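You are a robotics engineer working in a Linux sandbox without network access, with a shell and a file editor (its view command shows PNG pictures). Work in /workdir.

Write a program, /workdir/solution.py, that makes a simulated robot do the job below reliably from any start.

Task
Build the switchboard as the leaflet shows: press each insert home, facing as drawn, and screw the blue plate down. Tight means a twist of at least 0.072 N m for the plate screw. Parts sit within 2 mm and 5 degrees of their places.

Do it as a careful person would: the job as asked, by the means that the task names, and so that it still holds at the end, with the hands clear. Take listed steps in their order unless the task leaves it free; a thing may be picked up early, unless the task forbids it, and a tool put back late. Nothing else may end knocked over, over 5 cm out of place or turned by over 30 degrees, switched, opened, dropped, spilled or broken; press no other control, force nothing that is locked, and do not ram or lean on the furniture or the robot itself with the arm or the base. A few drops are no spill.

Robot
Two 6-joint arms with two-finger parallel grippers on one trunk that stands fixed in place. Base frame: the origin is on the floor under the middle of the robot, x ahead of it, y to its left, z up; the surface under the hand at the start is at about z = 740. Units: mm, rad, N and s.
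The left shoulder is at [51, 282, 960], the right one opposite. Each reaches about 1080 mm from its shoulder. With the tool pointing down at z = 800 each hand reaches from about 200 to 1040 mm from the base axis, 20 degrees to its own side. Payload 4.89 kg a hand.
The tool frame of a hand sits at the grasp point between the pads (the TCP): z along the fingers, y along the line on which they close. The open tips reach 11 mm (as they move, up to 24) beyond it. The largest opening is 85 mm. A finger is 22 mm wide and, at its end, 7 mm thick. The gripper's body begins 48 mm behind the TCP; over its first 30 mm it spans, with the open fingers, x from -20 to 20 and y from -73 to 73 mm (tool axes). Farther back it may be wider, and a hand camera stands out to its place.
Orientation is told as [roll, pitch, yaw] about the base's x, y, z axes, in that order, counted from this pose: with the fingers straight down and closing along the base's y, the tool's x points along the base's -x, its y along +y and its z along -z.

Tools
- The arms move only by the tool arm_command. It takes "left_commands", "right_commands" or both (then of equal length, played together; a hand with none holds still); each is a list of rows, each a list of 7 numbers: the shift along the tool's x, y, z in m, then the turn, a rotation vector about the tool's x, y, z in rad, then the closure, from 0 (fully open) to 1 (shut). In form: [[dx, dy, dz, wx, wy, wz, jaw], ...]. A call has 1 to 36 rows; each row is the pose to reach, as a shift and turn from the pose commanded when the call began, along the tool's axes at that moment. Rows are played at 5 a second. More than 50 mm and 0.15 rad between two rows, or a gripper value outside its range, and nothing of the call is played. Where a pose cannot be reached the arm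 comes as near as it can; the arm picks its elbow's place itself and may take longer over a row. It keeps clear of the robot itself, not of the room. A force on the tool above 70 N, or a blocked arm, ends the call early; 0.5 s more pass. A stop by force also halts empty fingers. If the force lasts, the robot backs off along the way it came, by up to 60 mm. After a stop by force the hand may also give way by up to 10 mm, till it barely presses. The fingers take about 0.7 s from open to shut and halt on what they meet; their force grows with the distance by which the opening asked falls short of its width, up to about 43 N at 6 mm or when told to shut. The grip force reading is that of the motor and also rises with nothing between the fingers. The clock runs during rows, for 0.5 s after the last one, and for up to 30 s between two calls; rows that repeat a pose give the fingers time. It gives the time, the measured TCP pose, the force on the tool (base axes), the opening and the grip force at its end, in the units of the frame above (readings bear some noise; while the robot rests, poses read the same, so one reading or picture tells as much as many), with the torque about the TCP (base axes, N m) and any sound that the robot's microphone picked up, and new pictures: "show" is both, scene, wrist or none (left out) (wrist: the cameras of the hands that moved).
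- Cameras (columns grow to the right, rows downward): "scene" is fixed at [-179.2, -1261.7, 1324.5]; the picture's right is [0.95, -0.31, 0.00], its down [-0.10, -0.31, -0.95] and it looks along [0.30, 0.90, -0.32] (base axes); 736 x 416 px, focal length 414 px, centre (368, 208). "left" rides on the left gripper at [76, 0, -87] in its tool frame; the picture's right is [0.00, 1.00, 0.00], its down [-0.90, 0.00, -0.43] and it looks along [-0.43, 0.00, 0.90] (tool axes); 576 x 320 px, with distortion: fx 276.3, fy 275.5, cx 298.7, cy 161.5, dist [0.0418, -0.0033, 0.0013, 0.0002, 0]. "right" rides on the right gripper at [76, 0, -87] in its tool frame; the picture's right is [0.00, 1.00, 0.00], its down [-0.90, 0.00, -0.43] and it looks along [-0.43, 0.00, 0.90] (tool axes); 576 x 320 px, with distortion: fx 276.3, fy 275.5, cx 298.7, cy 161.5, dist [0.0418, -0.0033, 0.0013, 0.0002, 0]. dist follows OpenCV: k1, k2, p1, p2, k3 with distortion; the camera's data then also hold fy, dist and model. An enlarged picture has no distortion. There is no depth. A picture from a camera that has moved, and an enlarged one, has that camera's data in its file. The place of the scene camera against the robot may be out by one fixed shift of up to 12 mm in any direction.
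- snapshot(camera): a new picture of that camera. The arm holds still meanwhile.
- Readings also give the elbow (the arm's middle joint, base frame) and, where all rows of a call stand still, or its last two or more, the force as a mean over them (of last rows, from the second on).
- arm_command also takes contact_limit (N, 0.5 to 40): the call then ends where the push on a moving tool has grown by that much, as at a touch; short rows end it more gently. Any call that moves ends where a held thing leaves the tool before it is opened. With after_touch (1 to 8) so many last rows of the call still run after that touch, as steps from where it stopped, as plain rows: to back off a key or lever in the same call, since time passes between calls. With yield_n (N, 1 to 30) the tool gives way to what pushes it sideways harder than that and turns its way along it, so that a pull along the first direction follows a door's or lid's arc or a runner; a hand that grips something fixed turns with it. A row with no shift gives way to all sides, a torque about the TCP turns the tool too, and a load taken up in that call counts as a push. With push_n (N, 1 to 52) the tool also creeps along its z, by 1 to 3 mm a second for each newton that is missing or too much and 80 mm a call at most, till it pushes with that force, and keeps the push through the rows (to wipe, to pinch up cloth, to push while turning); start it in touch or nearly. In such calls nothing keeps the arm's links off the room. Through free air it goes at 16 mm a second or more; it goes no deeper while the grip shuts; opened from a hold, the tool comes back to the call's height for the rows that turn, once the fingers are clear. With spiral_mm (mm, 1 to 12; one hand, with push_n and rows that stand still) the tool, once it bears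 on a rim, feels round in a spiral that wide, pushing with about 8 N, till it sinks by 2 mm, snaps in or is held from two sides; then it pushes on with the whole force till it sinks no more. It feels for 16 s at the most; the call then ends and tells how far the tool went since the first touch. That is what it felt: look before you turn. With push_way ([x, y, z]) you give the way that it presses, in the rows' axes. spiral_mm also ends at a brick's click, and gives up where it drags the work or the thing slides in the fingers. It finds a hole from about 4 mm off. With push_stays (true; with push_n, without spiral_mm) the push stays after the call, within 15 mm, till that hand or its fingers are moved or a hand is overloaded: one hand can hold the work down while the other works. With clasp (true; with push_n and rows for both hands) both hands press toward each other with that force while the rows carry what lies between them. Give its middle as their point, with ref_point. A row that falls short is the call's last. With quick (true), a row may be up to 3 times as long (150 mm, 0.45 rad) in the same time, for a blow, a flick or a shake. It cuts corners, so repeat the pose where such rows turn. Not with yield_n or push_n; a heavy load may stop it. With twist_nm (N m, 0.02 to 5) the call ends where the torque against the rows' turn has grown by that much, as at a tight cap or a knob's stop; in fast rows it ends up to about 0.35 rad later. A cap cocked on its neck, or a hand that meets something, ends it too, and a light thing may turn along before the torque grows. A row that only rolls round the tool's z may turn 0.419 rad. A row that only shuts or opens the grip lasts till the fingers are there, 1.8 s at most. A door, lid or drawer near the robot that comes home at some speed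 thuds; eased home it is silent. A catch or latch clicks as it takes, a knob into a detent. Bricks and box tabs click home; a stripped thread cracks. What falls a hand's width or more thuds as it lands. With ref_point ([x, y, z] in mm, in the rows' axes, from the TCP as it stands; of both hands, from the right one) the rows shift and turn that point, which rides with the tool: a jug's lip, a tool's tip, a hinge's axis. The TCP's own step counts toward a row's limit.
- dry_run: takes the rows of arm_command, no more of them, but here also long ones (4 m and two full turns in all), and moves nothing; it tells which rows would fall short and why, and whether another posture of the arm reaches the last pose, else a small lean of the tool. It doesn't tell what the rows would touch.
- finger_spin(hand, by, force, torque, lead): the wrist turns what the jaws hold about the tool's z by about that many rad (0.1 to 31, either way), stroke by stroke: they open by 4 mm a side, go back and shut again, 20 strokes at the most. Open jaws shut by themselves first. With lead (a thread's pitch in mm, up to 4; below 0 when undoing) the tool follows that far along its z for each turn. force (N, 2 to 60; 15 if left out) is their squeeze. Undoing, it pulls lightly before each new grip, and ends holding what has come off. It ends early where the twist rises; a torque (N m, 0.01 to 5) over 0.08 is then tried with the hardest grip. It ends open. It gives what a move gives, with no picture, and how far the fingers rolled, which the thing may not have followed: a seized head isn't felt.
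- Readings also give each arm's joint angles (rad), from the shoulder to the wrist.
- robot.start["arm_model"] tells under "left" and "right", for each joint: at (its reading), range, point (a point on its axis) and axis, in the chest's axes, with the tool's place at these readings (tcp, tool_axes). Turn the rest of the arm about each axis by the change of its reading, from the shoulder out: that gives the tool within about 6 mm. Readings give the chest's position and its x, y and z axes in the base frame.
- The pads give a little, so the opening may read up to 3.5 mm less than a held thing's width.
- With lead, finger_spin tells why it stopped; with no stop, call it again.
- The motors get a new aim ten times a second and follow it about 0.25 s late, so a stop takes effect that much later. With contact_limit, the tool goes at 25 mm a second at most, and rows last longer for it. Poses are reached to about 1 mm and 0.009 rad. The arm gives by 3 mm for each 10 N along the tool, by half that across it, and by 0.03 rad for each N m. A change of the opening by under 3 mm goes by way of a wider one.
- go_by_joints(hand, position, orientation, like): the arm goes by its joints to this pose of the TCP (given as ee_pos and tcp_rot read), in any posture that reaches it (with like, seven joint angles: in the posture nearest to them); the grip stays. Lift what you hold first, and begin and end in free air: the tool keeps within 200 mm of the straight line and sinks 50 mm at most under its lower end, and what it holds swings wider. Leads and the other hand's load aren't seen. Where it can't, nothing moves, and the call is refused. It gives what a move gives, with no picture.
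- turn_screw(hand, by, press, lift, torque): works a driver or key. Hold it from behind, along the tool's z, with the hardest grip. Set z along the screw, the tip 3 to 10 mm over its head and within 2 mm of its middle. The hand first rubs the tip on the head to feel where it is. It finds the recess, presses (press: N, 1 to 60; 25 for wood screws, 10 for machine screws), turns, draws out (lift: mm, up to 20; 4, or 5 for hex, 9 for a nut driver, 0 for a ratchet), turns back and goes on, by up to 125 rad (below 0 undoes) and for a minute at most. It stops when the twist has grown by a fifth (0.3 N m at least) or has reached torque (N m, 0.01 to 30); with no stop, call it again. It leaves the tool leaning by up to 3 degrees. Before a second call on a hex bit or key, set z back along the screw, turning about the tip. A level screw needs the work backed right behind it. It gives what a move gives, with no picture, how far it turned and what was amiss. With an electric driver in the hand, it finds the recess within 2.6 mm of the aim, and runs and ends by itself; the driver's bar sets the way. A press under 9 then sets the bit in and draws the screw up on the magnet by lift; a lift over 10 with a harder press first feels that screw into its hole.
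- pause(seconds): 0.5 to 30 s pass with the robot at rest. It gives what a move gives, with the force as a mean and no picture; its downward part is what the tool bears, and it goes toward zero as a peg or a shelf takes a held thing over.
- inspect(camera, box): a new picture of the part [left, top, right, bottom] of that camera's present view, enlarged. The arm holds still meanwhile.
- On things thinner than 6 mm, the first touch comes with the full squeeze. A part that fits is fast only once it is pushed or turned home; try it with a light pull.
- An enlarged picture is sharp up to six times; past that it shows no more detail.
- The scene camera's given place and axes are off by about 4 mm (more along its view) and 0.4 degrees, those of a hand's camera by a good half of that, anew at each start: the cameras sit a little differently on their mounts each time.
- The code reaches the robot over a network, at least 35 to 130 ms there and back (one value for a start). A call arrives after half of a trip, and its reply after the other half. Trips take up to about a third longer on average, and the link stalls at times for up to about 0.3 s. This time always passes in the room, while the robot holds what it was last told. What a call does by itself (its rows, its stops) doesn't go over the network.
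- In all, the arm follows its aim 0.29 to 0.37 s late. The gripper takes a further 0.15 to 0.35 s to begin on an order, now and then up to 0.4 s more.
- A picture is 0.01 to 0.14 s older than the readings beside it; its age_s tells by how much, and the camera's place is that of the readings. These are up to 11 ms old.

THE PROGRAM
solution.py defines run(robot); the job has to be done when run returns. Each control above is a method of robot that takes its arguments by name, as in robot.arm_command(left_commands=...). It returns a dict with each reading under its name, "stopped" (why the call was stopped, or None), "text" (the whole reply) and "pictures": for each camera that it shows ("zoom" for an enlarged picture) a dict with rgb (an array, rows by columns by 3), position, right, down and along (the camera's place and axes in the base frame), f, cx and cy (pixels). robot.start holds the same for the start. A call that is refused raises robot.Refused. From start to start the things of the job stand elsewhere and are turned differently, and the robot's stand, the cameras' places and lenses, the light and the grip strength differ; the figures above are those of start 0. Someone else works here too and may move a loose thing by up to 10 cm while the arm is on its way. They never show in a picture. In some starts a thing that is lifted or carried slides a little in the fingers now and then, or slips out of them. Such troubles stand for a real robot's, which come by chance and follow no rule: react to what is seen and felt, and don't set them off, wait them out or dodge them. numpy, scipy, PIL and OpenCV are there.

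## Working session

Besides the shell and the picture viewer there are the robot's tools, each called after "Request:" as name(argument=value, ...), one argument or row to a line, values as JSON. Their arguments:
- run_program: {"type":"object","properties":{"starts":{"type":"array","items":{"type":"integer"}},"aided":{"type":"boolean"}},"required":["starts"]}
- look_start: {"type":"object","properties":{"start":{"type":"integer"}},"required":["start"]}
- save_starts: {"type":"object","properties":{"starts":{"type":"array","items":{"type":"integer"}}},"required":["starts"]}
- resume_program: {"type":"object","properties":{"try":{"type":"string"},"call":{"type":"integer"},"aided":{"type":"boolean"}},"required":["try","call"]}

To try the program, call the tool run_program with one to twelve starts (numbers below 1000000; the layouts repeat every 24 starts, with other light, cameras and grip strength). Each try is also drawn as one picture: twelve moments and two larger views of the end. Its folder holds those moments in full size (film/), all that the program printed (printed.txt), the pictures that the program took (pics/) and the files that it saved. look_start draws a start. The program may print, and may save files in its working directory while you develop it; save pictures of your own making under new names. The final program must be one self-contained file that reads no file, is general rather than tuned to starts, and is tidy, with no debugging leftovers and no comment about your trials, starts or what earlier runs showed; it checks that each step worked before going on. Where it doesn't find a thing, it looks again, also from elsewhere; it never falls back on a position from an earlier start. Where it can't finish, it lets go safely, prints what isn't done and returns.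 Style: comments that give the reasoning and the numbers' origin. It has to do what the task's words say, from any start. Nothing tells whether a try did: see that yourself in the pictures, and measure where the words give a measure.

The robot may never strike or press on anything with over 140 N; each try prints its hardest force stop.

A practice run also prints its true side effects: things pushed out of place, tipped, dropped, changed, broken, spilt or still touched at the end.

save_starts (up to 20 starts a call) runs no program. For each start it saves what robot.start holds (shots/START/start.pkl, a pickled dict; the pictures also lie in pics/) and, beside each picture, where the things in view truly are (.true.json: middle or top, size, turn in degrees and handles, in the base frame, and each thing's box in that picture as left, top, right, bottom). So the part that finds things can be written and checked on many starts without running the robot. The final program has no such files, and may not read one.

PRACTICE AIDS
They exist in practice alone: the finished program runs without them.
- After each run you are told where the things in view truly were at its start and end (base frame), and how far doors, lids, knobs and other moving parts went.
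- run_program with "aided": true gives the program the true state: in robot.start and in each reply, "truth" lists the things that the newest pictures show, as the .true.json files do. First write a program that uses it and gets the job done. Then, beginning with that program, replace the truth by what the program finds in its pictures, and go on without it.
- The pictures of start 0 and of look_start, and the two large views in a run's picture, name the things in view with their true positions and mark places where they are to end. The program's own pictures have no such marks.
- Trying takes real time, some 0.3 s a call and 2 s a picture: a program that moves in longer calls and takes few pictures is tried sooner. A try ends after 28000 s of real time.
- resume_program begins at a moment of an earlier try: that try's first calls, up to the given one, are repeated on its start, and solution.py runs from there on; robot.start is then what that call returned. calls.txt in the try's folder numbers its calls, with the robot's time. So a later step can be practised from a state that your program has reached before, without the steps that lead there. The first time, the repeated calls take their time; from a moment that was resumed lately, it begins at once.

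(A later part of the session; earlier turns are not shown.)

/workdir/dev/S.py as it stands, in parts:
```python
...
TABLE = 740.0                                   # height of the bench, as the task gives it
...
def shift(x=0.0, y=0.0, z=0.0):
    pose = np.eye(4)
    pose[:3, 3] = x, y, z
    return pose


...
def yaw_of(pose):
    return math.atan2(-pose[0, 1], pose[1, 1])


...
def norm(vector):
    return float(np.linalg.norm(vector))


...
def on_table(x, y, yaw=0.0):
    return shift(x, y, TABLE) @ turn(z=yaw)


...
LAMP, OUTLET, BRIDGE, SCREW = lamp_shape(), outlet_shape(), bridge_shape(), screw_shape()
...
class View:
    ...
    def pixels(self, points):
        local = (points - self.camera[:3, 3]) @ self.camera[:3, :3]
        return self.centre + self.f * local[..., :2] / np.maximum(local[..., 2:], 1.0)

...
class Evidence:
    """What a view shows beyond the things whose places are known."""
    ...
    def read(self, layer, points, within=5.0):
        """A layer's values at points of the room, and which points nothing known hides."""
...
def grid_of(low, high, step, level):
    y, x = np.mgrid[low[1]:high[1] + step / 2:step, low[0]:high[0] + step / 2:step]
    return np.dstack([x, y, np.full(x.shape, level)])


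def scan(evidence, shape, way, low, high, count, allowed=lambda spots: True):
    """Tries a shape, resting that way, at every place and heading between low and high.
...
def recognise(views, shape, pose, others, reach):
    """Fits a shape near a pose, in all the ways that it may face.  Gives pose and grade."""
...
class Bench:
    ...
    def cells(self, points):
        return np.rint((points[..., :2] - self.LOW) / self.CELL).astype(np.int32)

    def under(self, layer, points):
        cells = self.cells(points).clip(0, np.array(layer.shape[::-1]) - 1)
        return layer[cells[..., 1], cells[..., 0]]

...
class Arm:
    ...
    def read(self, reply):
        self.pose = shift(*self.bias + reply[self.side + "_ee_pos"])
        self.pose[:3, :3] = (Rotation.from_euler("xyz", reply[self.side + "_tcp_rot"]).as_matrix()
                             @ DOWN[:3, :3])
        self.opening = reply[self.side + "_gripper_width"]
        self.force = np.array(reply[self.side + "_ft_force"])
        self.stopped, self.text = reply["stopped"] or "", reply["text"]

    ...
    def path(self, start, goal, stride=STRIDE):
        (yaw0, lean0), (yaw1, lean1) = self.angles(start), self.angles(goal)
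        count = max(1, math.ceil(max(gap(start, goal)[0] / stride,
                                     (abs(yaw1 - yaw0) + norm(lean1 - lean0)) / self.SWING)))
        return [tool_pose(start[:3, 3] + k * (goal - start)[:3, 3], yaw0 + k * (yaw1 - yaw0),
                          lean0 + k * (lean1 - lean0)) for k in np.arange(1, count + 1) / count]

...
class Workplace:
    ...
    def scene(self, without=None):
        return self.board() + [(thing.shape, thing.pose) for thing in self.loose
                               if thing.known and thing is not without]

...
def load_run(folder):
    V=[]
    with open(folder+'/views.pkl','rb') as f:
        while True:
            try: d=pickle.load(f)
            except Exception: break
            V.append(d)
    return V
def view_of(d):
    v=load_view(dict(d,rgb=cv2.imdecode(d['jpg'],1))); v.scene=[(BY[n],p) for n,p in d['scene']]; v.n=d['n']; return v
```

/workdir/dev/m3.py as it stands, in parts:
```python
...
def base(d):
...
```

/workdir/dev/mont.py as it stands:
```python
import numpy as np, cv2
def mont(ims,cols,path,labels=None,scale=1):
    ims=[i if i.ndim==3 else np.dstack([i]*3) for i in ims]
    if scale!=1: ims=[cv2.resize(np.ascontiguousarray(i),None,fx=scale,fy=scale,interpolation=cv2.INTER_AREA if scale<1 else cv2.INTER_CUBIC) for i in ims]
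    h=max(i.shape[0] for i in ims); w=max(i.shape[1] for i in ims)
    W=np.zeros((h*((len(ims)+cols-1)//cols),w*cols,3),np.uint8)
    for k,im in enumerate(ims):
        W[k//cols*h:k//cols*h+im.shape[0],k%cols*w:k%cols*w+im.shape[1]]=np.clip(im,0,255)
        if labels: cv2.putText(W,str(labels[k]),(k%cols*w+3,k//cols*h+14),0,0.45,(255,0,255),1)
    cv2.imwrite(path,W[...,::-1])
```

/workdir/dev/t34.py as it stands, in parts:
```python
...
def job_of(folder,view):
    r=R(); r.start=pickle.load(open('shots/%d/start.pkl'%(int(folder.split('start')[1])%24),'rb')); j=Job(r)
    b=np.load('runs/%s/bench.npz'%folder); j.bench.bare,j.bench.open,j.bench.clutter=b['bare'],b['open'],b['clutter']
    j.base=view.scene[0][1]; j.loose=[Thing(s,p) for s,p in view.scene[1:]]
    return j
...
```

```bash
cd /workdir && grep -n "> survey" -A400 runs/034_start97/out.txt | awk '/> install/{exit} {print}' | grep -v "fit \[" | cut -c1-200 | tail -60; grep -n -E "seek|measure" runs/034_start97/out.txt | cut -c1-160 | tail -40
```

```text
2-    0  > find_board right
3-    9     rec [v0] board (628.2 -391.2 739.9 y-89.1 t0.0) d [ 6.2 -9.2 -0.1] 176.5 g0.01
4-    9     rec [v0] board (940.6 -207.9 739.9 y-12.2 t0.0) d [10.6  6.1 -0.1] 4.4 g0.08
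5-    9     rec [v0] board (590.3 -130.7 740.2 y-90.4 t0.0) d [-7.7 -0.7  0.2] 177.7 g0.98
6-    9     rec [v0] board (871.4 -42.1 740.1 y-105.6 t0.0) d [ 1.4 11.9  0.1] 178.4 g0.02
7-    9  > calibrate right
8-   35     rec [v1 v2 v3 v4 v5] base (592.2 -132.2 741.1 y-89.9 t0.0) d [ 0.  0. -0.] 0.0 g0.98
9-   35  < calibrate -> None (array([-1.3,  1.5, -0.4, -0. ,  0.1, -0.6]), array([ 0. ,  0. , -1.1]), '(592.2 -132.2 740.0 y-89.9 t0.0)')
10-   59  > calibrate left
11-   92     rec [v12 v13 v14 v15 v16] base (592.8 -131.7 741.4 y-90.7 t0.0) d [ 0. -0. -0.] 0.0 g0.98
12-   92  < calibrate -> None (array([ 1.9,  0.8,  0.8,  0.1, -0.1,  0. ]), array([-0.6, -0.6, -1.4]), '(592.2 -132.2 740.0 y-89.9 t0.0)')
13-  111    rec [v6 v7 v8 v9 v10 v11] plate (541.4 -387.0 739.5 y1.9 t0.0) d [ 1.2  1.2 -0.5] 1.9 g0.57
14-  111    rec [v6 v7 v8 v9 v10 v11] screwdriver (670.5 -563.9 741.4 y-18.4 t86.0) d [-3.2  0.6 -3.3] 2.9 g0.69
15-  111    rec [v6 v7 v8 v9 v10 v11] socket (721.1 -216.3 740.0 y102.1 t0.0) d [-0.4  0.8  0. ] 2.1 g0.38
16-  111    rec [v6 v7 v8 v9 v10 v11] socket (681.8 158.2 740.0 y-177.7 t0.0) d [ 1.2 -0.1  0. ] 2.3 g0.67
17-  111    rec [v6 v7 v8 v9 v10 v11] socket (608.5 303.8 740.0 y-44.7 t0.0) d [ 0.4  0.5 -0. ] 4.7 g0.69
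18-  111    rec [v6 v7 v8 v9 v10 v11] regulator (798.3 9.6 740.0 y-21.7 t0.0) d [ 2.5 -0.   0. ] 8.3 g0.90
19-  111    rec [v6 v7 v8 v9 v10 v11] fuse base (662.6 25.9 740.0 y103.0 t0.0) d [ 0.6 -0.5  0. ] 3.0 g0.69
20-  111    rec [v6 v7 v8 v9 v10 v11] main switch (549.0 157.5 740.0 y5.9 t0.0) d [ 4.1 -0.8  0. ] 5.9 g0.57
21-  111    rec [v6 v7 v8 v9 v10 v11] cream switch (841.1 207.2 740.0 y99.5 t0.0) d [ 0.7 -1.4  0. ] 0.5 g0.55
22-  111    rec [v6 v7 v8 v9 v10 v11] cream switch (909.5 205.5 740.0 y-11.8 t0.0) d [ 0.4 -1.2  0. ] 1.8 g0.60
23-  111    rec [v6 v7 v8 v9 v10 v11] cream switch (916.5 230.4 740.0 y161.9 t0.0) d [-0.1 -0.4  0. ] 1.9 g0.36
24-  111    rec [v6 v7 v8 v9 v10 v11] cream switch (574.4 220.6 740.0 y-94.0 t0.0) d [ 1.6 -0.9  0. ] 4.0 g0.61
25-  111    rec [v6 v7 v8 v9 v10 v11] cream switch (979.7 -113.5 740.0 y2.9 t0.0) d [3.6 6.9 0. ] 12.9 g0.56
26-  111    rec [v6 v7 v8 v9 v10 v11] pilot lamp (694.5 229.3 740.0 y152.7 t0.0) d [ 1.   0.4 -0. ] 2.7 g0.79
27-  111    rec [v6 v7 v8 v9 v10 v11] fuse bridge (854.9 160.0 740.0 y150.7 t0.0) d [ 0.  -1.1 -0. ] 0.7 g0.58
28-  165     rec [v21 v22 v23 v24] screwdriver (669.9 -565.7 744.3 y-18.3 t86.2) d [-0.7 -1.7  2.5] 1.8 g0.73
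29-  165  < measure screwdriver(669.9 -565.7 744.3 y-18.3 t86.2) -> 0.73 
30-  176     rec [v25 v26] plate (542.5 -388.6 739.4 y1.9 t0.0) d [ 1.1 -1.5 -0.1] 0.0 g0.81
31-  176  < measure plate(542.5 -388.6 739.4 y1.9 t0.0) -> 0.81 
32-  187     rec [v27 v28] main switch (549.6 158.3 740.0 y6.8 t0.0) d [ 0.6  0.8 -0. ] 0.9 g0.92
33-  187  < measure main switch(549.6 158.3 740.0 y6.8 t0.0) -> 0.92 
34-  206     rec [v29 v30] fuse bridge (855.5 160.9 740.0 y150.1 t0.0) d [ 0.6  0.9 -0. ] 0.6 g0.35
35-  206  < measure fuse bridge(855.5 160.9 740.0 y150.1 t0.0) -> 0.35 
36-  214     rec [v31 v32] cream switch (909.3 206.8 740.0 y-11.9 t0.0) d [-0.3  1.3  0. ] 0.1 g0.91
37-  214  < measure cream switch(909.3 206.8 740.0 y-11.9 t0.0) -> 0.91 
38-  223     rec [v33 v34] cream switch (840.4 208.1 740.0 y100.2 t0.0) d [-0.6  0.9  0. ] 0.7 g0.57
39-  223  < measure cream switch(840.4 208.1 740.0 y100.2 t0.0) -> 0.57 
40-  232     rec [v35 v36] cream switch (574.1 222.0 740.0 y-94.3 t0.0) d [-0.3  1.4  0. ] 0.3 g0.69
41-  232  < measure cream switch(574.1 222.0 740.0 y-94.3 t0.0) -> 0.69 
42-  242     rec [v37 v38] socket (721.8 -216.4 740.0 y102.7 t0.0) d [ 0.7 -0.1 -0. ] 0.6 g0.64
43-  242  < measure socket(721.8 -216.4 740.0 y102.7 t0.0) -> 0.64 
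44-  242    rec [v6 v7 v8 v9 v10 v11] screw (449.0 26.8 740.0 y-0.0 t0.0) d [-0.4 -0.9  0. ] 0.0 g0.70
45-  242    rec [v6 v7 v8 v9 v10 v11] screw (510.5 81.1 740.0 y-0.0 t0.0) d [1.2 0.6 0. ] 0.0 g0.60
46-  242    rec [v6 v7 v8 v9 v10 v11] screw (432.9 -218.8 740.0 y-0.0 t0.0) d [-0.8 -0.6  0. ] 0.0 g0.64
47-  242    rec [v6 v7 v8 v9 v10 v11] screw (864.0 -363.4 740.0 y-0.0 t0.0) d [1.9 1.2 0. ] 0.0 g0.37
48-  242    rec [v6 v7 v8 v9 v10 v11] screw (597.5 -275.3 740.0 y-0.0 t0.0) d [ 0.5 -1.9  0. ] 0.0 g0.53
49-  242    rec [v6 v7 v8 v9 v10 v11] screw (874.8 57.6 740.0 y-0.0 t0.0) d [-0.6  1.   0. ] 0.0 g0.40
50-  242    rec [v6 v7 v8 v9 v10 v11] screw (843.1 150.1 740.0 y-0.0 t0.0) d [ 0.1  2.3 -0. ] 0.0 g0.52
51-  242    rec [v6 v7 v8 v9 v10 v11] screw (851.4 -682.2 740.0 y-0.0 t0.0) d [ 0.  -0.7  0. ] 0.0 g0.45
52-  242    rec [v6 v7 v8 v9 v10 v11] screw (900.2 -366.3 740.0 y-0.0 t0.0) d [-1.6  0.8  0. ] 0.0 g0.33
53-  242    rec [v6 v7 v8 v9 v10 v11] screw (846.4 -328.9 740.0 y-0.0 t0.0) d [-2.6 -3.9 -0. ] 0.0 g0.36
54-  280     rec [v39 v40] screw (450.0 28.6 740.0 y-0.0 t0.0) d [1.1 1.8 0. ] 0.0 g0.60
55-  280  < measure screw(450.0 28.6 740.0 y-0.0 t0.0) -> 0.60 
56-  288     rec [v41 v42] screw (511.2 82.9 740.0 y-0.0 t0.0) d [0.7 1.8 0. ] 0.0 g0.59
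57-  288  < measure screw(511.2 82.9 740.0 y-0.0 t0.0) -> 0.59 
58-  297     rec [v43 v44] screw (435.0 -217.6 740.0 y-0.0 t0.0) d [ 2.   1.2 -0. ] 0.0 g0.62
59-  297  < measure screw(435.0 -217.6 740.0 y-0.0 t0.0) -> 0.62 
60-  305     rec [v45 v46] screw (598.1 -275.6 740.0 y-0.0 t0.0) d [ 0.6 -0.2  0. ] 0.0 g0.55
61-  305  < measure screw(598.1 -275.6 740.0 y-0.0 t0.0) -> 0.55 
29:  165  < measure screwdriver(669.9 -565.7 744.3 y-18.3 t86.2) -> 0.73 
31:  176  < measure plate(542.5 -388.6 739.4 y1.9 t0.0) -> 0.81 
33:  187  < measure main switch(549.6 158.3 740.0 y6.8 t0.0) -> 0.92 
35:  206  < measure fuse bridge(855.5 160.9 740.0 y150.1 t0.0) -> 0.35 
37:  214  < measure cream switch(909.3 206.8 740.0 y-11.9 t0.0) -> 0.91 
39:  223  < measure cream switch(840.4 208.1 740.0 y100.2 t0.0) -> 0.57 
41:  232  < measure cream switch(574.1 222.0 740.0 y-94.3 t0.0) -> 0.69 
43:  242  < measure socket(721.8 -216.4 740.0 y102.7 t0.0) -> 0.64 
55:  280  < measure screw(450.0 28.6 740.0 y-0.0 t0.0) -> 0.60 
57:  288  < measure screw(511.2 82.9 740.0 y-0.0 t0.0) -> 0.59 
59:  297  < measure screw(435.0 -217.6 740.0 y-0.0 t0.0) -> 0.62 
61:  305  < measure screw(598.1 -275.6 740.0 y-0.0 t0.0) -> 0.55 
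162:  462   > seek regulator(624.5 -209.9 798.8 y-89.9 t0.2)
180:  526    < measure regulator(615.5 -209.4 759.5 y-89.5 t15.1) -> 0.84 
364:  799   > seek charging outlet(592.2 -132.2 740.0 y-89.9 t0.0)
420:  948    < measure charging outlet(475.1 -63.8 769.9 y179.5 t174.2) -> 0.24 
438: 1008    < measure charging outlet(881.4 -79.2 787.5 y173.0 t169.1) -> 0.34 
440: 1034    < measure charging outlet(878.5 -82.1 789.5 y-0.7 t161.1) -> 0.34 
442: 1050    < measure charging outlet(876.5 -74.2 765.6 y-6.0 t141.7) -> 0.00 
460: 1104    < measure charging outlet(474.5 -57.7 767.7 y-155.8 t129.8) -> 0.00 
462: 1128    < measure charging outlet(516.0 -49.3 762.3 y93.7 t90.0) -> 0.02 
588: 1431    < measure charging outlet(477.5 410.4 751.3 y1.9 t89.2) -> 0.30 
590: 1455    < measure charging outlet(499.2 424.9 752.7 y-88.2 t101.3) -> 0.19 
668: 1638    < measure charging outlet(868.8 -798.4 783.4 y174.2 t147.2) -> 0.27 
670: 1660    < measure charging outlet(868.2 -795.1 786.4 y-12.9 t160.7) -> 0.24 
672: 1683    < measure charging outlet(868.5 -806.6 779.2 y2.7 t134.9) -> 0.15 
683: 1736    < measure charging outlet(487.1 416.3 748.9 y92.1 t29.7) -> 0.06 
685: 1760    < measure charging outlet(471.3 434.6 767.1 y-37.6 t104.4) -> 0.18 
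687: 1783    < measure charging outlet(489.9 440.6 752.2 y107.2 t87.8) -> 0.00 
705: 1838    < measure charging outlet(694.8 462.2 750.0 y83.8 t91.2) -> 0.15 
706: 1838    < measure charging outlet(933.5 681.2 752.5 y165.4 t86.4) -> 0.00 
708: 1862    < measure charging outlet(687.7 454.9 771.1 y85.0 t176.0) -> 0.13 
726: 1918    < measure charging outlet(902.0 -792.8 784.7 y-8.9 t140.8) -> 0.25 
781: 2019   ! seek it was not found on the bench
```

```bash
cd /workdir && sed -n 364,420p runs/034_start97/out.txt | cut -c1-160 | grep -E "track|\((6[01].|59.)\.. (8|9|10)" ; cat dev/v1.py; python3 dev/v1.py runs/034_start97 /tmp/v.png 2 1 17 18 29 30 33 34
```

```text
  813    < track_board [v119 v120 v121] -> True (590.2 -129.4 739.5 y-90.8 t0.0)
  845    < track_board [v122 v123 v124] -> True (590.2 -129.4 739.5 y-90.8 t0.0)
  880    < track_board [v125 v126 v127] -> True (590.8 -129.2 739.6 y-90.9 t0.0)
  912    < track_board [v128 v129 v130] -> True (590.2 -129.9 739.3 y-90.9 t0.0)
import sys; sys.path.insert(0,'dev')
from S import *
from mont import mont
# usage: v1.py folder out cols scale n...
V=load_run(sys.argv[1]); ns=[int(a) for a in sys.argv[5:]]
ims=[cv2.imdecode(V[n]['jpg'],1) for n in ns]
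print([i.shape for i in ims])
mont(ims,int(sys.argv[3]),sys.argv[2],['v%d'%n for n in ns],float(sys.argv[4]))
[(320, 576, 3), (320, 576, 3), (320, 576, 3), (320, 576, 3), (320, 576, 3), (320, 576, 3)]
```

View /tmp/v.png

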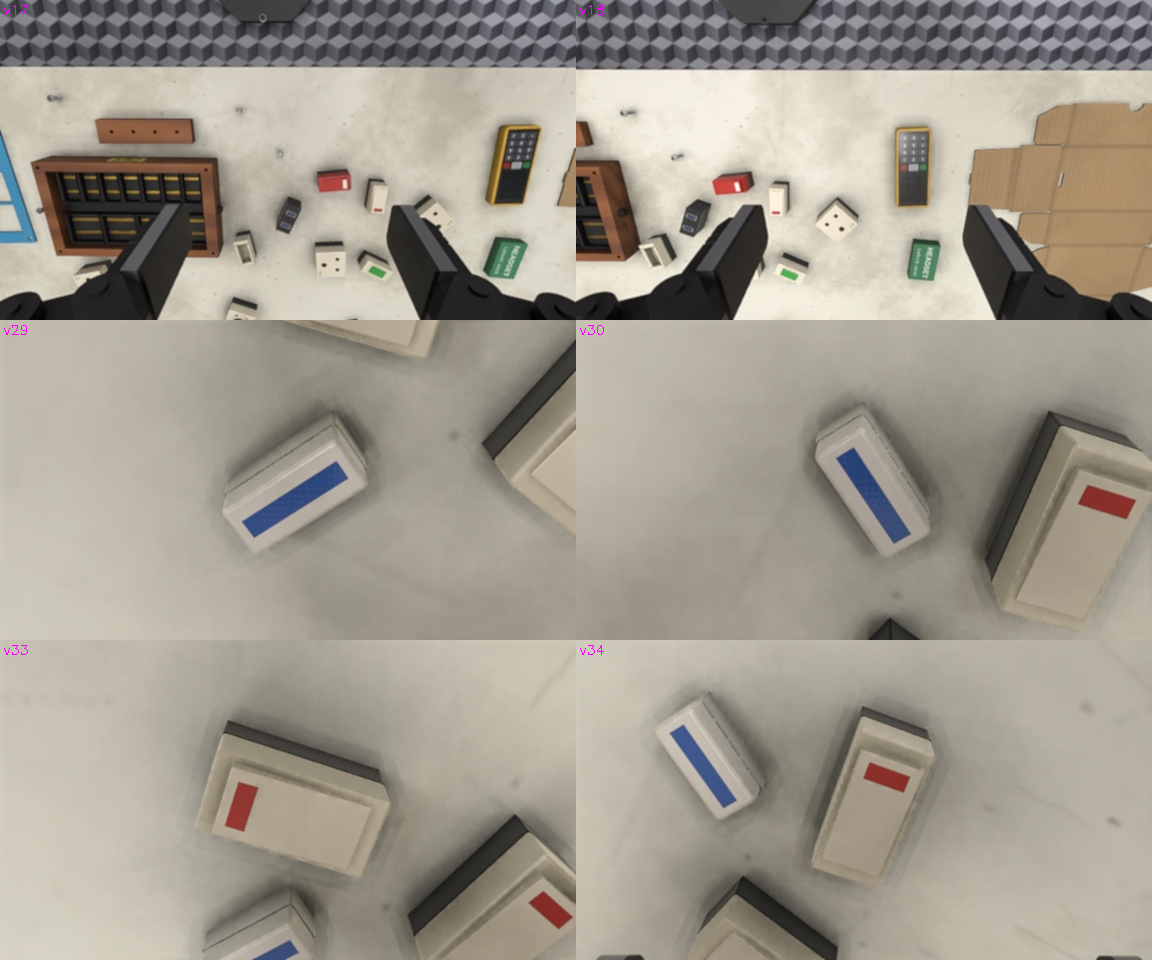

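```bash
cd /workdir && cat > dev/t36.py <<'EOF'
import sys; sys.path.insert(0,'dev')
from t34 import *
f='034_start97'; V=load_run('runs/'+f); W=[view_of(V[n]) for n in (6,7,8,9,10,11,17,18,19,20)]
j=job_of(f,W[-1]); scene=j.scene(); ev=[Evidence(v,scene) for v in W]
low, high = j.base[:2, 3] - (300, 620), j.base[:2, 3] + (400, 620)
for al in (lambda s:True),(lambda s: j.bench.under(j.bench.open,s)):
  for p,l in scan(ev,OUTLET,shift(z=TABLE),low,high,8,al):
    q,g=recognise(W,OUTLET,p,scene,4); print(p[:2,3],'%.0f'%math.degrees(yaw_of(p)),'%.2f'%l,q[:2,3],'%.0f g%.2f'%(math.degrees(yaw_of(q)),g))
  print()
T=on_table(605,93,math.radians(-114)); print(recognise(W,OUTLET,T,scene,4)[1], j.bench.under(j.bench.open,T[:3,3]),j.bench.under(j.bench.bare,T[:3,3]))
for n in (119,122,125,128):
    W=[view_of(V[k]) for k in (n,n+1,n+2)]; print(n,[v.pixels(T[:3,3]).round() for v in W],recognise(W,OUTLET,T,W[0].scene,4)[1])
im=np.dstack([j.bench.bare*200,j.bench.open*200,(j.bench.clutter-TABLE).clip(0,255)]).astype(np.uint8)
cv2.circle(im,tuple(map(int,j.bench.cells(T[:3,3]))),3,(255,0,0),-1)
cv2.imwrite('/tmp/maps.png',im.transpose(1,0,2)[::-1,::-1,::-1])
EOF
python3 dev/t36.py; sed -n 364,420p runs/034_start97/out.txt | cut -c1-160 | grep -E "guesses"
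```

```text
[589.51  89.58] 20 0.57 [594.3   86.98] 32 g0.06
[ 520.75 -518.09] 160 0.57 [ 519.81 -516.77] 159 g0.05
[806.94   5.96] 60 0.54 [810.97   1.29] 71 g0.05
[552.34 409.22] 60 0.51 [556.97 411.19] 51 g0.04
[ 596.94 -724.37] 40 0.50 [ 600.98 -727.16] 29 g0.08
[ 340.49 -116.69] 100 0.49 [ 336.83 -113.41] 100 g0.10
[340.49 -88.82] 100 0.49 [336.06 -89.7 ] 115 g0.08
[ 340.49 -280.22] 90 0.48 [ 338.29 -284.36] 106 g0.09

[ 520.75 -518.09] 160 0.57 [ 519.81 -516.77] 159 g0.05
[806.94   5.96] 60 0.54 [810.97   1.29] 71 g0.05
[580.22  93.3 ] 170 0.47 [579.27  88.78] 179 g0.04
[888.7 182.5] 170 0.47 [893.18 187.07] 165 g0.15
[678.71 195.51] 80 0.46 [682.38 197.42] 90 g0.06
[559.78 197.37] 90 0.44 [562.65 201.18] 88 g0.02
[ 682.43 -215.18] 30 0.44 [ 684.3  -212.79] 12 g0.09
[870.12 487.27] 50 0.44 [868.08 488.97] 76 g0.04

0.6472181623307025 False 0
119 [array([ 78., 117.]), array([ 400., -133.]), array([419., 237.])] 0.946111111111111
122 [array([117., -75.]), array([512.,  52.]), array([294., 279.])] 0.939655579146025
125 [array([-395., -176.]), array([ 911., -418.]), array([414., 395.])] 0.0
128 [array([ -14., -189.]), array([628., -12.]), array([310., 324.])] 0.0
  813    < guesses [v119 v120 v121] charging outlet [ 592.2 -132.2  740. ] -> [] 
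  845    < guesses [v122 v123 v124] charging outlet [ 592.2 -132.2  740. ] -> [] 
  880    < guesses [v125 v126 v127] charging outlet [ 592.2 -352.2  740. ] -> [] 
  912    < guesses [v128 v129 v130] charging outlet [ 372.2 -132.2  740. ] -> [(476.1 -67.9 770.1 y-179.7 t174.5)] 
```

View /tmp/maps.png

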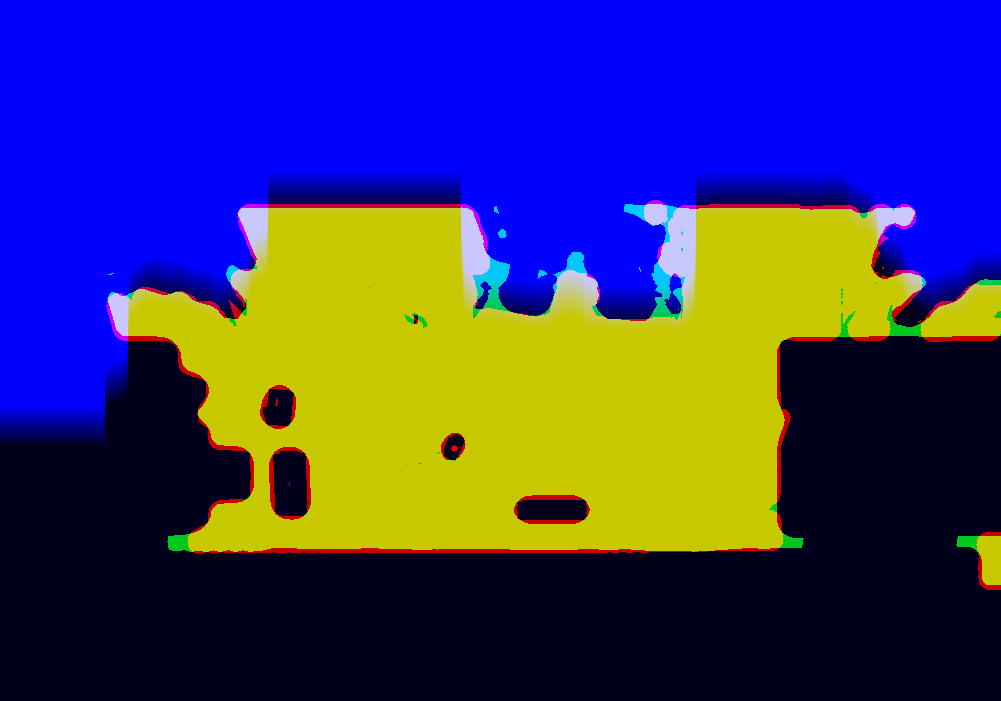

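```bash
cd /workdir && cat > dev/t37.py <<'EOF'
import sys; sys.path.insert(0,'dev')
from t34 import *
f='034_start97'; V=load_run('runs/'+f); W=[view_of(V[n]) for n in (6,7,8,9,10,11,17,18,19,20)]
j=job_of(f,W[-1]); scene=j.scene(); ev=[Evidence(v,scene) for v in W]
c=np.array([605,93.]); spots=grid_of(c-60,c+60,0.6,TABLE+30); ims=[]; P=0;S_=0
for it in ev:
    news,free=it.read(it.news,spots); rgb,_=it.read(it.view.rgb,spots); w=free*(400/np.linalg.norm(spots-it.eye,axis=2))**4
    print(it.view.n,it.eye,w.mean().round(2),free.mean().round(2))
    if free.mean()>0.05: ims.append((rgb*free[...,None]).astype(np.uint8))
    P=P+w[...,None]*news; S_=S_+w
ims.append(np.clip(200+60*P/(S_[...,None]+.05),0,255).astype(np.uint8))
cv2.imwrite('/tmp/v.png',np.hstack(ims)[...,::-1])
EOF
python3 dev/t37.py
```

```text
6 [ 404.64 -152.23 1133.22] 0.26 0.53
7 [ 403.45 -403.52 1134.02] 0.0 0.0
8 [ 404.23 -654.54 1133.83] 0.0 0.0
9 [ 683.45 -649.92 1131.82] 0.0 0.0
10 [ 686.94 -404.03 1131.52] 0.0 0.0
11 [ 682.53 -153.03 1134.03] 0.36 0.53
17 [ 404.27  100.52 1130.77] 0.87 1.0
18 [ 402.57  349.23 1130.58] 0.26 0.55
19 [ 682.97  348.83 1132.38] 0.34 0.53
20 [ 684.95  100.23 1133.37] 0.71 0.52
```

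View /tmp/v.png

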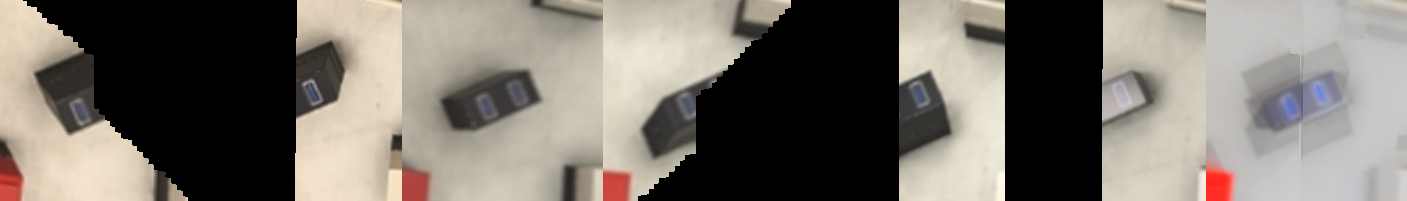

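```bash
cd /workdir && n=$(grep -n "^The screwdriver: it has shifted" runs/034_start67/out.txt | head -1 | cut -d: -f1); sed -n "$((n-60)),\$p" runs/034_start67/out.txt | grep -v -E "  fit \[|rec .*g0\.[0-3]" | cut -c1-230 | head -150
```

```text
 1066    < track_board [v153] -> True (570.5 35.2 739.5 y-98.4 t0.0)
 1073    lower_tip 0.6
 1085   K h5.9 off [1.1 0.6] F [ 1.3 -3.   5.9] sw101 held [ 72.5  -0.9 105. ] sl0.719 570.4 35.6 739.5 y-98.5 v155 tip[0.6 0.5]   
 1097   K h5.7 off [0.3 0.5] F [ 0.3 -0.4  5.7] sw101 held [ 72.5  -0.9 105. ] sl0.720 570.7 35.3 739.5 y-98.5 v156 tip[ 0. -0.]   
 1110   K h6.0 off [ 0.9 -0.1] F [-1.2 -2.2  6.8] sw101 held [ 73.8  -1.1 103.8] sl0.736 570.9 35.5 739.5 y-98.5 v157 tip[1.8 0.2]   
 1122   K h5.7 off [0.4 0.4] F [ 1.4 -1.6  7.2] sw101 held [ 73.8  -0.7 104.2] sl0.734 570.5 35.3 739.5 y-98.5 v158 tip[-0.  -0.5]   
 1134   K h5.4 off [0.8 0.6] F [ 0.7 -0.4  5.3] sw101 held [ 74.1  -0.8 104.2] sl0.736 570.5 35.5 739.5 y-98.4 v159 tip[0.4 0.2]   
 1147   K h5.3 off [ 0.4 -0.1] F [ 0.9 -1.3  6.9] sw101 held [ 74.7  -0.8 103.9] sl0.742 570.3 35.2 739.5 y-98.4 v160 tip[ 0.8 -0.1]   
 1160   K h5.3 off [ 0.7 -0.1] F [ 1.8 -1.3  5.1] sw101 held [ 75.1  -0.8 103.8] sl0.746 570.0 35.6 739.5 y-98.4 v161 tip[0.6 0. ]   
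 1172   K h5.0 off [ 0.4 -0.1] F [ 1.2 -1.8  5.2] sw101 held [ 76.3  -0.5 103.1] sl0.758 569.4 35.4 739.5 y-98.3 v162 tip[ 1.6 -0.3]   
 1185   K h4.7 off [1.  0.2] F [ 0.6 -1.1  5.4] sw101 held [ 76.3  -0.7 103.4] sl0.757 568.8 35.6 739.5 y-98.3 v163 tip[0.1 0.2]   
 1198   K h4.6 off [0.6 0.2] F [ 1.4 -1.4  4.8] sw101 held [ 76.7  -0.4 103.3] sl0.760 568.7 35.4 739.5 y-98.2 v164 tip[ 0.5 -0.3]   
 1198   > find_tip right [-114.  -66.]
 1202    > check_driver right
 1202    < check_driver -> True 
 1202    < track_board [v166] -> True (568.7 35.0 739.6 y-97.9 t0.0)
 1209    sight_tip failed v167 tip[ 3.1 -0.4]
 1221   K h4.0 off [0.4 1. ] F [ 3.2 -1.6  4.5] sw101 held [ 79.3   0.  101.9] sl0.789 569.0 35.5 739.6 y-98.0 v168 tip[-0.2  0.2]   
 1233   K h4.2 off [0.8 0.7] F [ 1.5 -3.2  5.6] sw101 held [ 79.8  -0.1 101.4] sl0.796 568.6 35.7 739.6 y-97.9 v169 tip[0.6 0.1]   
 1238   sight_tip failed v170 tip[ 5.7 -0.1]
 1238   > find_tip right [-114.  -66.]
 1242    > check_driver right
 1242    < check_driver -> True 
 1242    < track_board [v172] -> True (568.9 35.2 739.6 y-97.7 t0.0)
 1259   K h3.5 off [ 1.1 -0.1] F [ 1.2 -1.7  5.4] sw101 held [83.5 -0.3 98.6] sl0.837 569.4 36.3 739.6 y-97.7 v174 tip[0.6 0.4]   
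 1271   K h3.5 off [ 1.2 -0.4] F [ 0.9 -1.7  6.2] sw101 held [83.9 -0.7 98.2] sl0.843 569.4 36.2 739.6 y-97.7 v175 tip[0.6 0.4]   
 1284   K h3.7 off [ 1.2 -0.3] F [ 0.9 -2.3  4.7] sw101 held [84.3 -0.6 97.9] sl0.847 569.3 36.1 739.6 y-97.7 v176 tip[ 0.6 -0.2]   
 1297   K h3.4 off [ 1.3 -0.2] F [ 1.  -0.3  5.3] sw101 held [84.7 -0.8 97.9] sl0.850 569.3 36.1 739.6 y-97.7 v177 tip[0.5 0.3]   
 1307   K h3.4 off [ 1.6 -0.1] F [ 0.7 -2.6  6.6] sw101 held [85.1 -0.7 97.7] sl0.853 569.0 36.3 739.6 y-97.7 v178 tip[ 0.6 -0.1]   
 1319   K h3.4 off [ 1.3 -0.1] F [ 0.4 -3.   5.9] sw101 held [85.5 -0.8 97.8] sl0.856 569.0 36.3 739.6 y-97.7 v179 tip[0.6 0.1]   
 1319   lower_tip 0.4
 1330   K h2.7 off [ 1.7 -1. ] F [ 1.  -2.   6.4] sw101 held [86.8 -1.  97. ] sl0.869 569.0 36.3 739.6 y-97.7 v180 tip[1.8 0.2]   
 1343   K h5.4 off [-0.1 -0.2] F [ 1.6 -1.9  3.5] sw101 held [87.8 -0.5 96. ] sl0.883 569.0 36.3 739.6 y-97.7 v181 tip[ 1.6 -0.4]   
 1343   > find_tip right [-114.  -66.]
 1347    > check_driver right
 1347    < check_driver -> True 
 1347    < track_board [v183] -> True (568.7 35.3 739.6 y-97.6 t0.0)
 1354   ! find_tip it has shifted too far in the fingers
 1354  ! tighten it has shifted too far in the fingers
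The screwdriver: it has shifted too far in the fingers; trying again.
 1354  > recover
 1354   > set_down right (678.7 -511.5 744.4 y-10.4 t86.3)
 1368    > check_driver right
 1368    < check_driver -> True 
 1371    < servo (552.4 -488.5 782.2 y169.4 t139.7) 2 0.05 -> None [ 0.6  0.1 -0.5]
 1374    < push 3 10 -> None tq0.02 [552.8 -488.6 773.5 y169 l0.70] F[ 0.7 -0.2  2.9] w25.7  
 1377    < push 3 10 -> None tq0.01 [552.8 -488.6 773.5 y169 l0.70] F[1.  0.  3.4] w25.7  
 1380    < grip 34.00 -> None tq0.03 [552.6 -488.5 772.7 y169 l0.70] F[-0.3  0.2  0. ] w34.0  
 1383  < plan screwdriver [Plan(1.59 left None w26  seat(0.0 0.0 0.0 y-0.0 t0.0)) Plan(1.88 right None w26  seat(0.0 0.0 0.0 y-0.0 t0.0))] -> Plan(4.96 right screwdriver(679.0 -511.8 744.4 y-10.4 t86.3) w26 [554.5 -489.0 766.4 y17
 1383  > pick Plan(4.96 right screwdriver(679.0 -511.8 744.4 y-10.4 t86.3) w26 [554.5 -489.0 766.4 y170 l0.79] seat(0.0 0.0 0.0 y-0.0 t0.0))
 1386     rec [v186] screwdriver (679.4 -512.3 744.4 y-11.4 t86.3) d [ 0.8  1.2 -0. ] 1.0 g0.81
 1393   < servo (555.3 -487.3 766.4 y168.6 t135.0) 0.60 0.02 -> None [-0.2  0.4  0.3]
 1393   < servo (554.7 -487.6 766.4 y168.8 t135.0) 1.00 0.04 -> None [0.4 0.7 0.3]
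 1395   < grip 0 -> None tq0.04 [555.1 -486.9 766.8 y169 l0.78] F[ 1.2  0.3 -0.5] w27.1  
 1396   < comes_up right -> True 
 1399  > tighten right -4
 1399   > find_tip right [-114.  -66.]
 1408    > check_driver right
 1408    < check_driver -> True 
 1408    < track_board [v190] -> True (567.9 35.4 739.5 y-97.6 t0.0)
 1424   K h1.7 off [0.8 1. ] F [0.7 0.4 6.7] sw101 held [ 72.5  -0.7 105.9] sl0.706 568.6 36.0 739.5 y-97.5 v192 tip[-0.3  0.1]   
 1437   K h1.7 off [0.5 0.5] F [ 0.8 -2.6  6.8] sw101 held [ 73.2  -0.4 105.3] sl0.715 568.7 36.3 739.5 y-97.5 v193 tip[ 1.  -0.3]   
 1448   K h1.7 off [0.7 0.9] F [ 0.9 -0.7  6.2] sw101 held [ 73.5  -0.4 105.1] sl0.719 568.5 36.3 739.5 y-97.5 v194 tip[0.5 0. ]   
 1461   K h1.6 off [1.4 0.6] F [-0.7 -2.2  6.7] sw101 held [ 74.5  -0.8 104.4] sl0.730 568.5 36.3 739.5 y-97.5 v195 tip[1.3 0.4]   
 1475   K h1.5 off [0.4 0.5] F [ 1.2 -0.5  0.8] sw101 held [ 75.   -0.  104.3] sl0.733 568.4 36.1 739.5 y-97.5 v196 tip[ 0.6 -0.8] : the torque grew by  
 1486   K h1.7 off [-0.5  0.3] F [ 0.7  0.  -0.2] sw16 held [ 75.7  -0.3 104. ] sl0.741 569.7 36.3 739.5 y-97.5 v197 tip[1.  0.3]  the torque grew by   
 1488  > recover
 1488   > set_down right (678.7 -511.5 744.4 y-10.4 t86.3)
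 1498   ! set_down it left the fingers
While getting clear: it left the fingers
 1500 < use -> Plan(4.96 right screwdriver(632.1 -257.2 862.4 y53.4 t67.9) w26 [554.5 -489.0 766.4 y170 l0.79] seat(0.0 0.0 0.0 y-0.0 t0.0)) 
 1500 > use screwdriver  
 1500  > seek screwdriver(632.1 -257.2 862.4 y53.4 t67.9)
 1513   < track_board [v198 v199 v200] -> True (565.7 37.4 739.4 y-97.8 t0.0)
 1513      rec [v198 v199 v200] screwdriver (630.9 -154.6 743.9 y88.8 t86.4) d [ 0.9 -1.9 -1.7] 2.9 g0.83
 1513      rec [v198 v199 v200] screwdriver (631.0 -154.6 743.3 y87.7 t86.2) d [-0.9 -0.6 10.1] 8.7 g0.80
 1513   < guesses [v198 v199 v200] screwdriver [ 561.6 -321.5  740. ] -> [(630.9 -154.6 743.9 y88.8 t86.4) (631.0 -154.6 743.3 y87.7 t86.2)] 
 1546      rec [v201 v202 v203 v204] screwdriver (631.0 -154.8 744.5 y88.3 t86.5) d [ 0.2 -0.2  0.4] 9.1 g0.67
 1546   < measure screwdriver(631.0 -154.8 744.5 y88.3 t86.5) -> 0.67 
 1546  < plan screwdriver [Plan(1.56 left None w26  seat(0.0 0.0 0.0 y-0.0 t0.0)) Plan(1.57 right None w26  seat(0.0 0.0 0.0 y-0.0 t0.0))] -> Plan(3.27 right screwdriver(631.0 -154.8 744.5 y88.3 t86.5) w26 [628.1 -281.4 766.0 y-91
 1546  > pick Plan(3.27 right screwdriver(631.0 -154.8 744.5 y88.3 t86.5) w26 [628.1 -281.4 766.0 y-91 l0.79] seat(0.0 0.0 0.0 y-0.0 t0.0))
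 1557     rec [v205] screwdriver (631.1 -154.8 744.5 y88.6 t86.5) d [-0.   0.1 -0. ] 0.0 g0.80
 1568   < servo (628.0 -281.4 766.0 y-91.4 t134.7) 0.60 0.02 -> None [-0.1  0.3  0.2]
 1568   < servo (627.9 -281.6 766.0 y-91.3 t134.7) 1.00 0.04 -> None [-0.   0.5  0.2]
 1570   < grip 0 -> None tq0.01 [627.9 -281.1 766.2 y-91 l0.80] F[0.2 0.3 0.1] w27.6  
 1572   < comes_up right -> True 
 1574  > tighten right -3
 1574   > find_tip right [114.  66.]
 1580    > check_driver right
 1580    < check_driver -> True 
 1580    < track_board [v209] -> True (567.5 35.4 738.9 y-98.0 t0.0)
 1587    lower_tip 1.1
 1598   K h5.6 off [2.1 0.7] F [-1.3 -2.8  6.2] sw101 held [ 71.1  -0.2 106.4] sl0.699 567.4 36.0 738.9 y-98.0 v211 tip[-0.3  0.8]   
 1612   K h5.4 off [1.5 1.3] F [ 1.2 -1.8  4.9] sw101 held [ 71.7   0.2 106. ] sl0.706 567.5 35.8 738.9 y-98.0 v212 tip[ 0.7 -0.4]   
 1623   K h5.5 off [1.4 0.5] F [-0.5 -2.2  3.9] sw101 held [ 72.3   0.2 105.5] sl0.714 567.7 35.9 738.9 y-98.1 v213 tip[0.9 0. ]   
 1636   K h5.6 off [ 1.5 -0. ] F [ 0.4 -4.1  6.1] sw101 held [ 72.7   0.1 105.4] sl0.717 568.0 35.7 738.9 y-98.1 v214 tip[0.5 0.1]   
 1648   K h5.3 off [1.2 0.7] F [ 0.7 -1.   5. ] sw101 held [ 73.3  -0.4 105.2] sl0.722 567.7 35.9 738.9 y-98.1 v215 tip[0.8 0.5]   
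 1661   K h5.1 off [1.3 0.6] F [-0.6 -3.   5.2] sw101 held [ 73.9  -0.6 105. ] sl0.727 567.7 35.9 738.9 y-98.1 v216 tip[0.8 0.2]   
 1672   K h4.9 off [1.7 0.6] F [ 0.6 -3.5  4.8] sw101 held [ 74.1  -0.8 105.1] sl0.728 567.7 36.2 738.9 y-98.2 v217 tip[0.3 0.2]   
 1686   K h4.6 off [1.2 0.4] F [ 1.2 -2.2  4.9] sw101 held [ 75.   -0.7 104.8] sl0.736 567.1 37.0 738.9 y-98.3 v218 tip[ 1.1 -0.1]   
 1699   K h4.6 off [1.6 0.3] F [ 1.5 -1.3  5.8] sw101 held [ 75.4  -0.8 104.7] sl0.740 567.1 37.1 738.9 y-98.3 v219 tip[0.6 0.1]   
 1712   K h4.1 off [1.4 0.3] F [-0.1 -2.3  6.7] sw101 held [ 75.9  -0.8 104.6] sl0.744 566.7 36.9 738.9 y-98.4 v220 tip[0.7 0. ]   
 1712   > find_tip right [114.  66.]
 1716    > check_driver right
 1716    < check_driver -> True 
 1716    < track_board [v222] -> True (566.4 36.9 738.9 y-98.4 t0.0)
 1723    lower_tip 1.2
 1734   K h3.9 off [2.  0.9] F [ 1.4 -2.8  2.6] sw101 held [ 76.3  -1.2 105.2] sl0.745 566.7 37.2 738.9 y-98.4 v224 tip[0.5 1. ]   
 1746   K h6.2 off [ 0.5 -0.4] F [ 0.6 -2.   4.7] sw101 held [ 77.5  -0.9 104.1] sl0.760 566.6 37.3 738.9 y-98.5 v225 tip[ 1.5 -0.3]   
 1746   > find_tip right [114.  66.]
 1751    > check_driver right
 1751    < check_driver -> True 
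 1751    < track_board [v227] -> True (566.2 36.9 738.8 y-98.4 t0.0)
 1758    lower_tip 0.7
 1770   K h3.7 off [2.1 1. ] F [ 2.2 -2.8  4.9] sw101 held [ 79.4  -1.8 102.7] sl0.785 566.7 37.5 738.8 y-98.6 v229 tip[0.5 0.8]   
 1783   K h3.7 off [ 1.8 -0.1] F [ 1.2 -2.6  4.5] sw101 held [ 79.9  -1.4 102.2] sl0.793 566.7 37.5 738.8 y-98.6 v230 tip[ 0.8 -0.4]   
 1787   sight_tip failed v231 tip[ 5.8 -0. ]
 1787   > find_tip right [114.  66.]
 1792    > check_driver right
 1792    < check_driver -> True 
 1792    < track_board [v233] -> True (565.7 37.0 738.7 y-98.6 t0.0)
 1799    lower_tip 1.1
 1810   K h3.1 off [1.5 1.1] F [-0.2 -3.2  5.8] sw101 held [84.2 -1.  99.7] sl0.841 565.9 37.4 738.7 y-98.8 v235 tip[0.5 0.2]   
 1822   K h3.1 off [1.9 0.8] F [ 1.6 -2.2  5.9] sw101 held [84.4 -1.  99.4] sl0.844 565.7 37.6 738.7 y-98.9 v236 tip[0.4 0. ]   
 1835   K h3.1 off [1.1 0.1] F [ 1.9 -2.   4.9] sw101 held [84.7 -0.5 99.3] sl0.846 565.4 37.2 738.7 y-98.9 v237 tip[ 0.3 -0.5]   
 1846   K h3.0 off [2.  0.2] F [ 0.  -3.7  6.8] sw101 held [84.8 -1.2 99.4] sl0.846 565.0 37.5 738.7 y-99.0 v238 tip[0.2 0.8]   
 1859   K h2.9 off [ 1.5 -0.8] F [ 0.7 -2.4  6.1] sw101 held [85.4 -0.9 99.2] sl0.851 565.1 37.4 738.7 y-99.1 v239 tip[ 0.8 -0.4]   
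 1864   sight_tip failed v240 tip[ 0. -0.]
 1864   > find_tip right [114.  66.]
 1868    > check_driver right
 1868    < check_driver -> True 
 1868    < track_board [v242] -> True (564.8 36.9 738.8 y-99.1 t0.0)
 1875    lower_tip 2.1
 1885   K h2.0 off [ 0.8 -0.5] F [ 1.2 -2.6  7.8] sw101 held [ 80.4  -0.8 104.9] sl0.784 565.0 37.5 738.8 y-99.2 v244 tip[0.2 0.2]   
 1898   K h2.1 off [1.6 0.9] F [ 0.2 -2.2  6.8] sw101 held [ 78.7  -1.3 106.6] sl0.760 565.1 37.9 738.8 y-99.3 v245 tip[-2.4  0.5]   
 1911   K h2.1 off [ 1.  -0.2] F [ 0.8 -2.2  3.3] sw101 held [ 78.3  -1.3 107.1] sl0.754 564.9 37.3 738.8 y-99.2 v246 tip[-0.4 -0. ]   
 1922   K h1.6 off [0.8 0.5] F [ 0.8 -3.2  4.3] sw101 held [ 77.4  -1.3 108.4] sl0.739 564.8 37.4 738.8 y-99.2 v247 tip[-1.3  0.1]   
 1933   K h1.9 off [1.1 0.4] F [ 0.3 -2.4  4.7] sw101 held [ 76.4  -1.9 109.4] sl0.726 564.8 37.4 738.8 y-99.2 v248 tip[-1.3  0.5]   
 1933   lower_tip 0.4
 1944   K h1.4 off [0.1 0.1] F [ 0.5 -1.5  0.1] sw44 held [ 75.9  -1.7 110.3] sl0.716 564.1 37.3 738.8 y-99.2 v249 tip[-0.7 -0.1]  the torque grew by   
 1953   K h1.6 off [-0.3  0.7] F [ 0.1 -1.  -0.7] sw53 held [ 75.3  -2.3 111. ] sl0.708 564.1 37.3 738.8 y-99.2 v250 tip[-0.8  0.5]  the torque grew by   
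 1955  > recover
 1955   > set_down right (678.7 -511.5 744.4 y-10.4 t86.3)
 1968    > check_driver right
 1968    < check_driver -> True 
 1972    < servo (549.8 -487.8 780.9 y168.1 t135.9) 2 0.05 -> None [ 0.1 -0.1  0.7]
 1974    < push 3 10 -> None tq-0.04 [550.3 -488.2 774.8 y168 l0.77] F[-0.4 -0.3  2.2] w26.0  
 1977    < push 3 10 -> None tq0.05 [550.2 -488.2 774.8 y168 l0.77] F[ 0.2 -1.1  0.3] w26.0  
 1980    < grip 34.00 -> None tq-0.03 [550.1 -488.1 774.0 y168 l0.77] F[ 0.4  0.  -0.3] w34.5  
 1983 < use -> Plan(3.27 right screwdriver(678.9 -512.7 744.4 y-10.4 t86.3) w26 [628.1 -281.4 766.0 y-91 l0.79] seat(0.0 0.0 0.0 y-0.0 t0.0)) 
```

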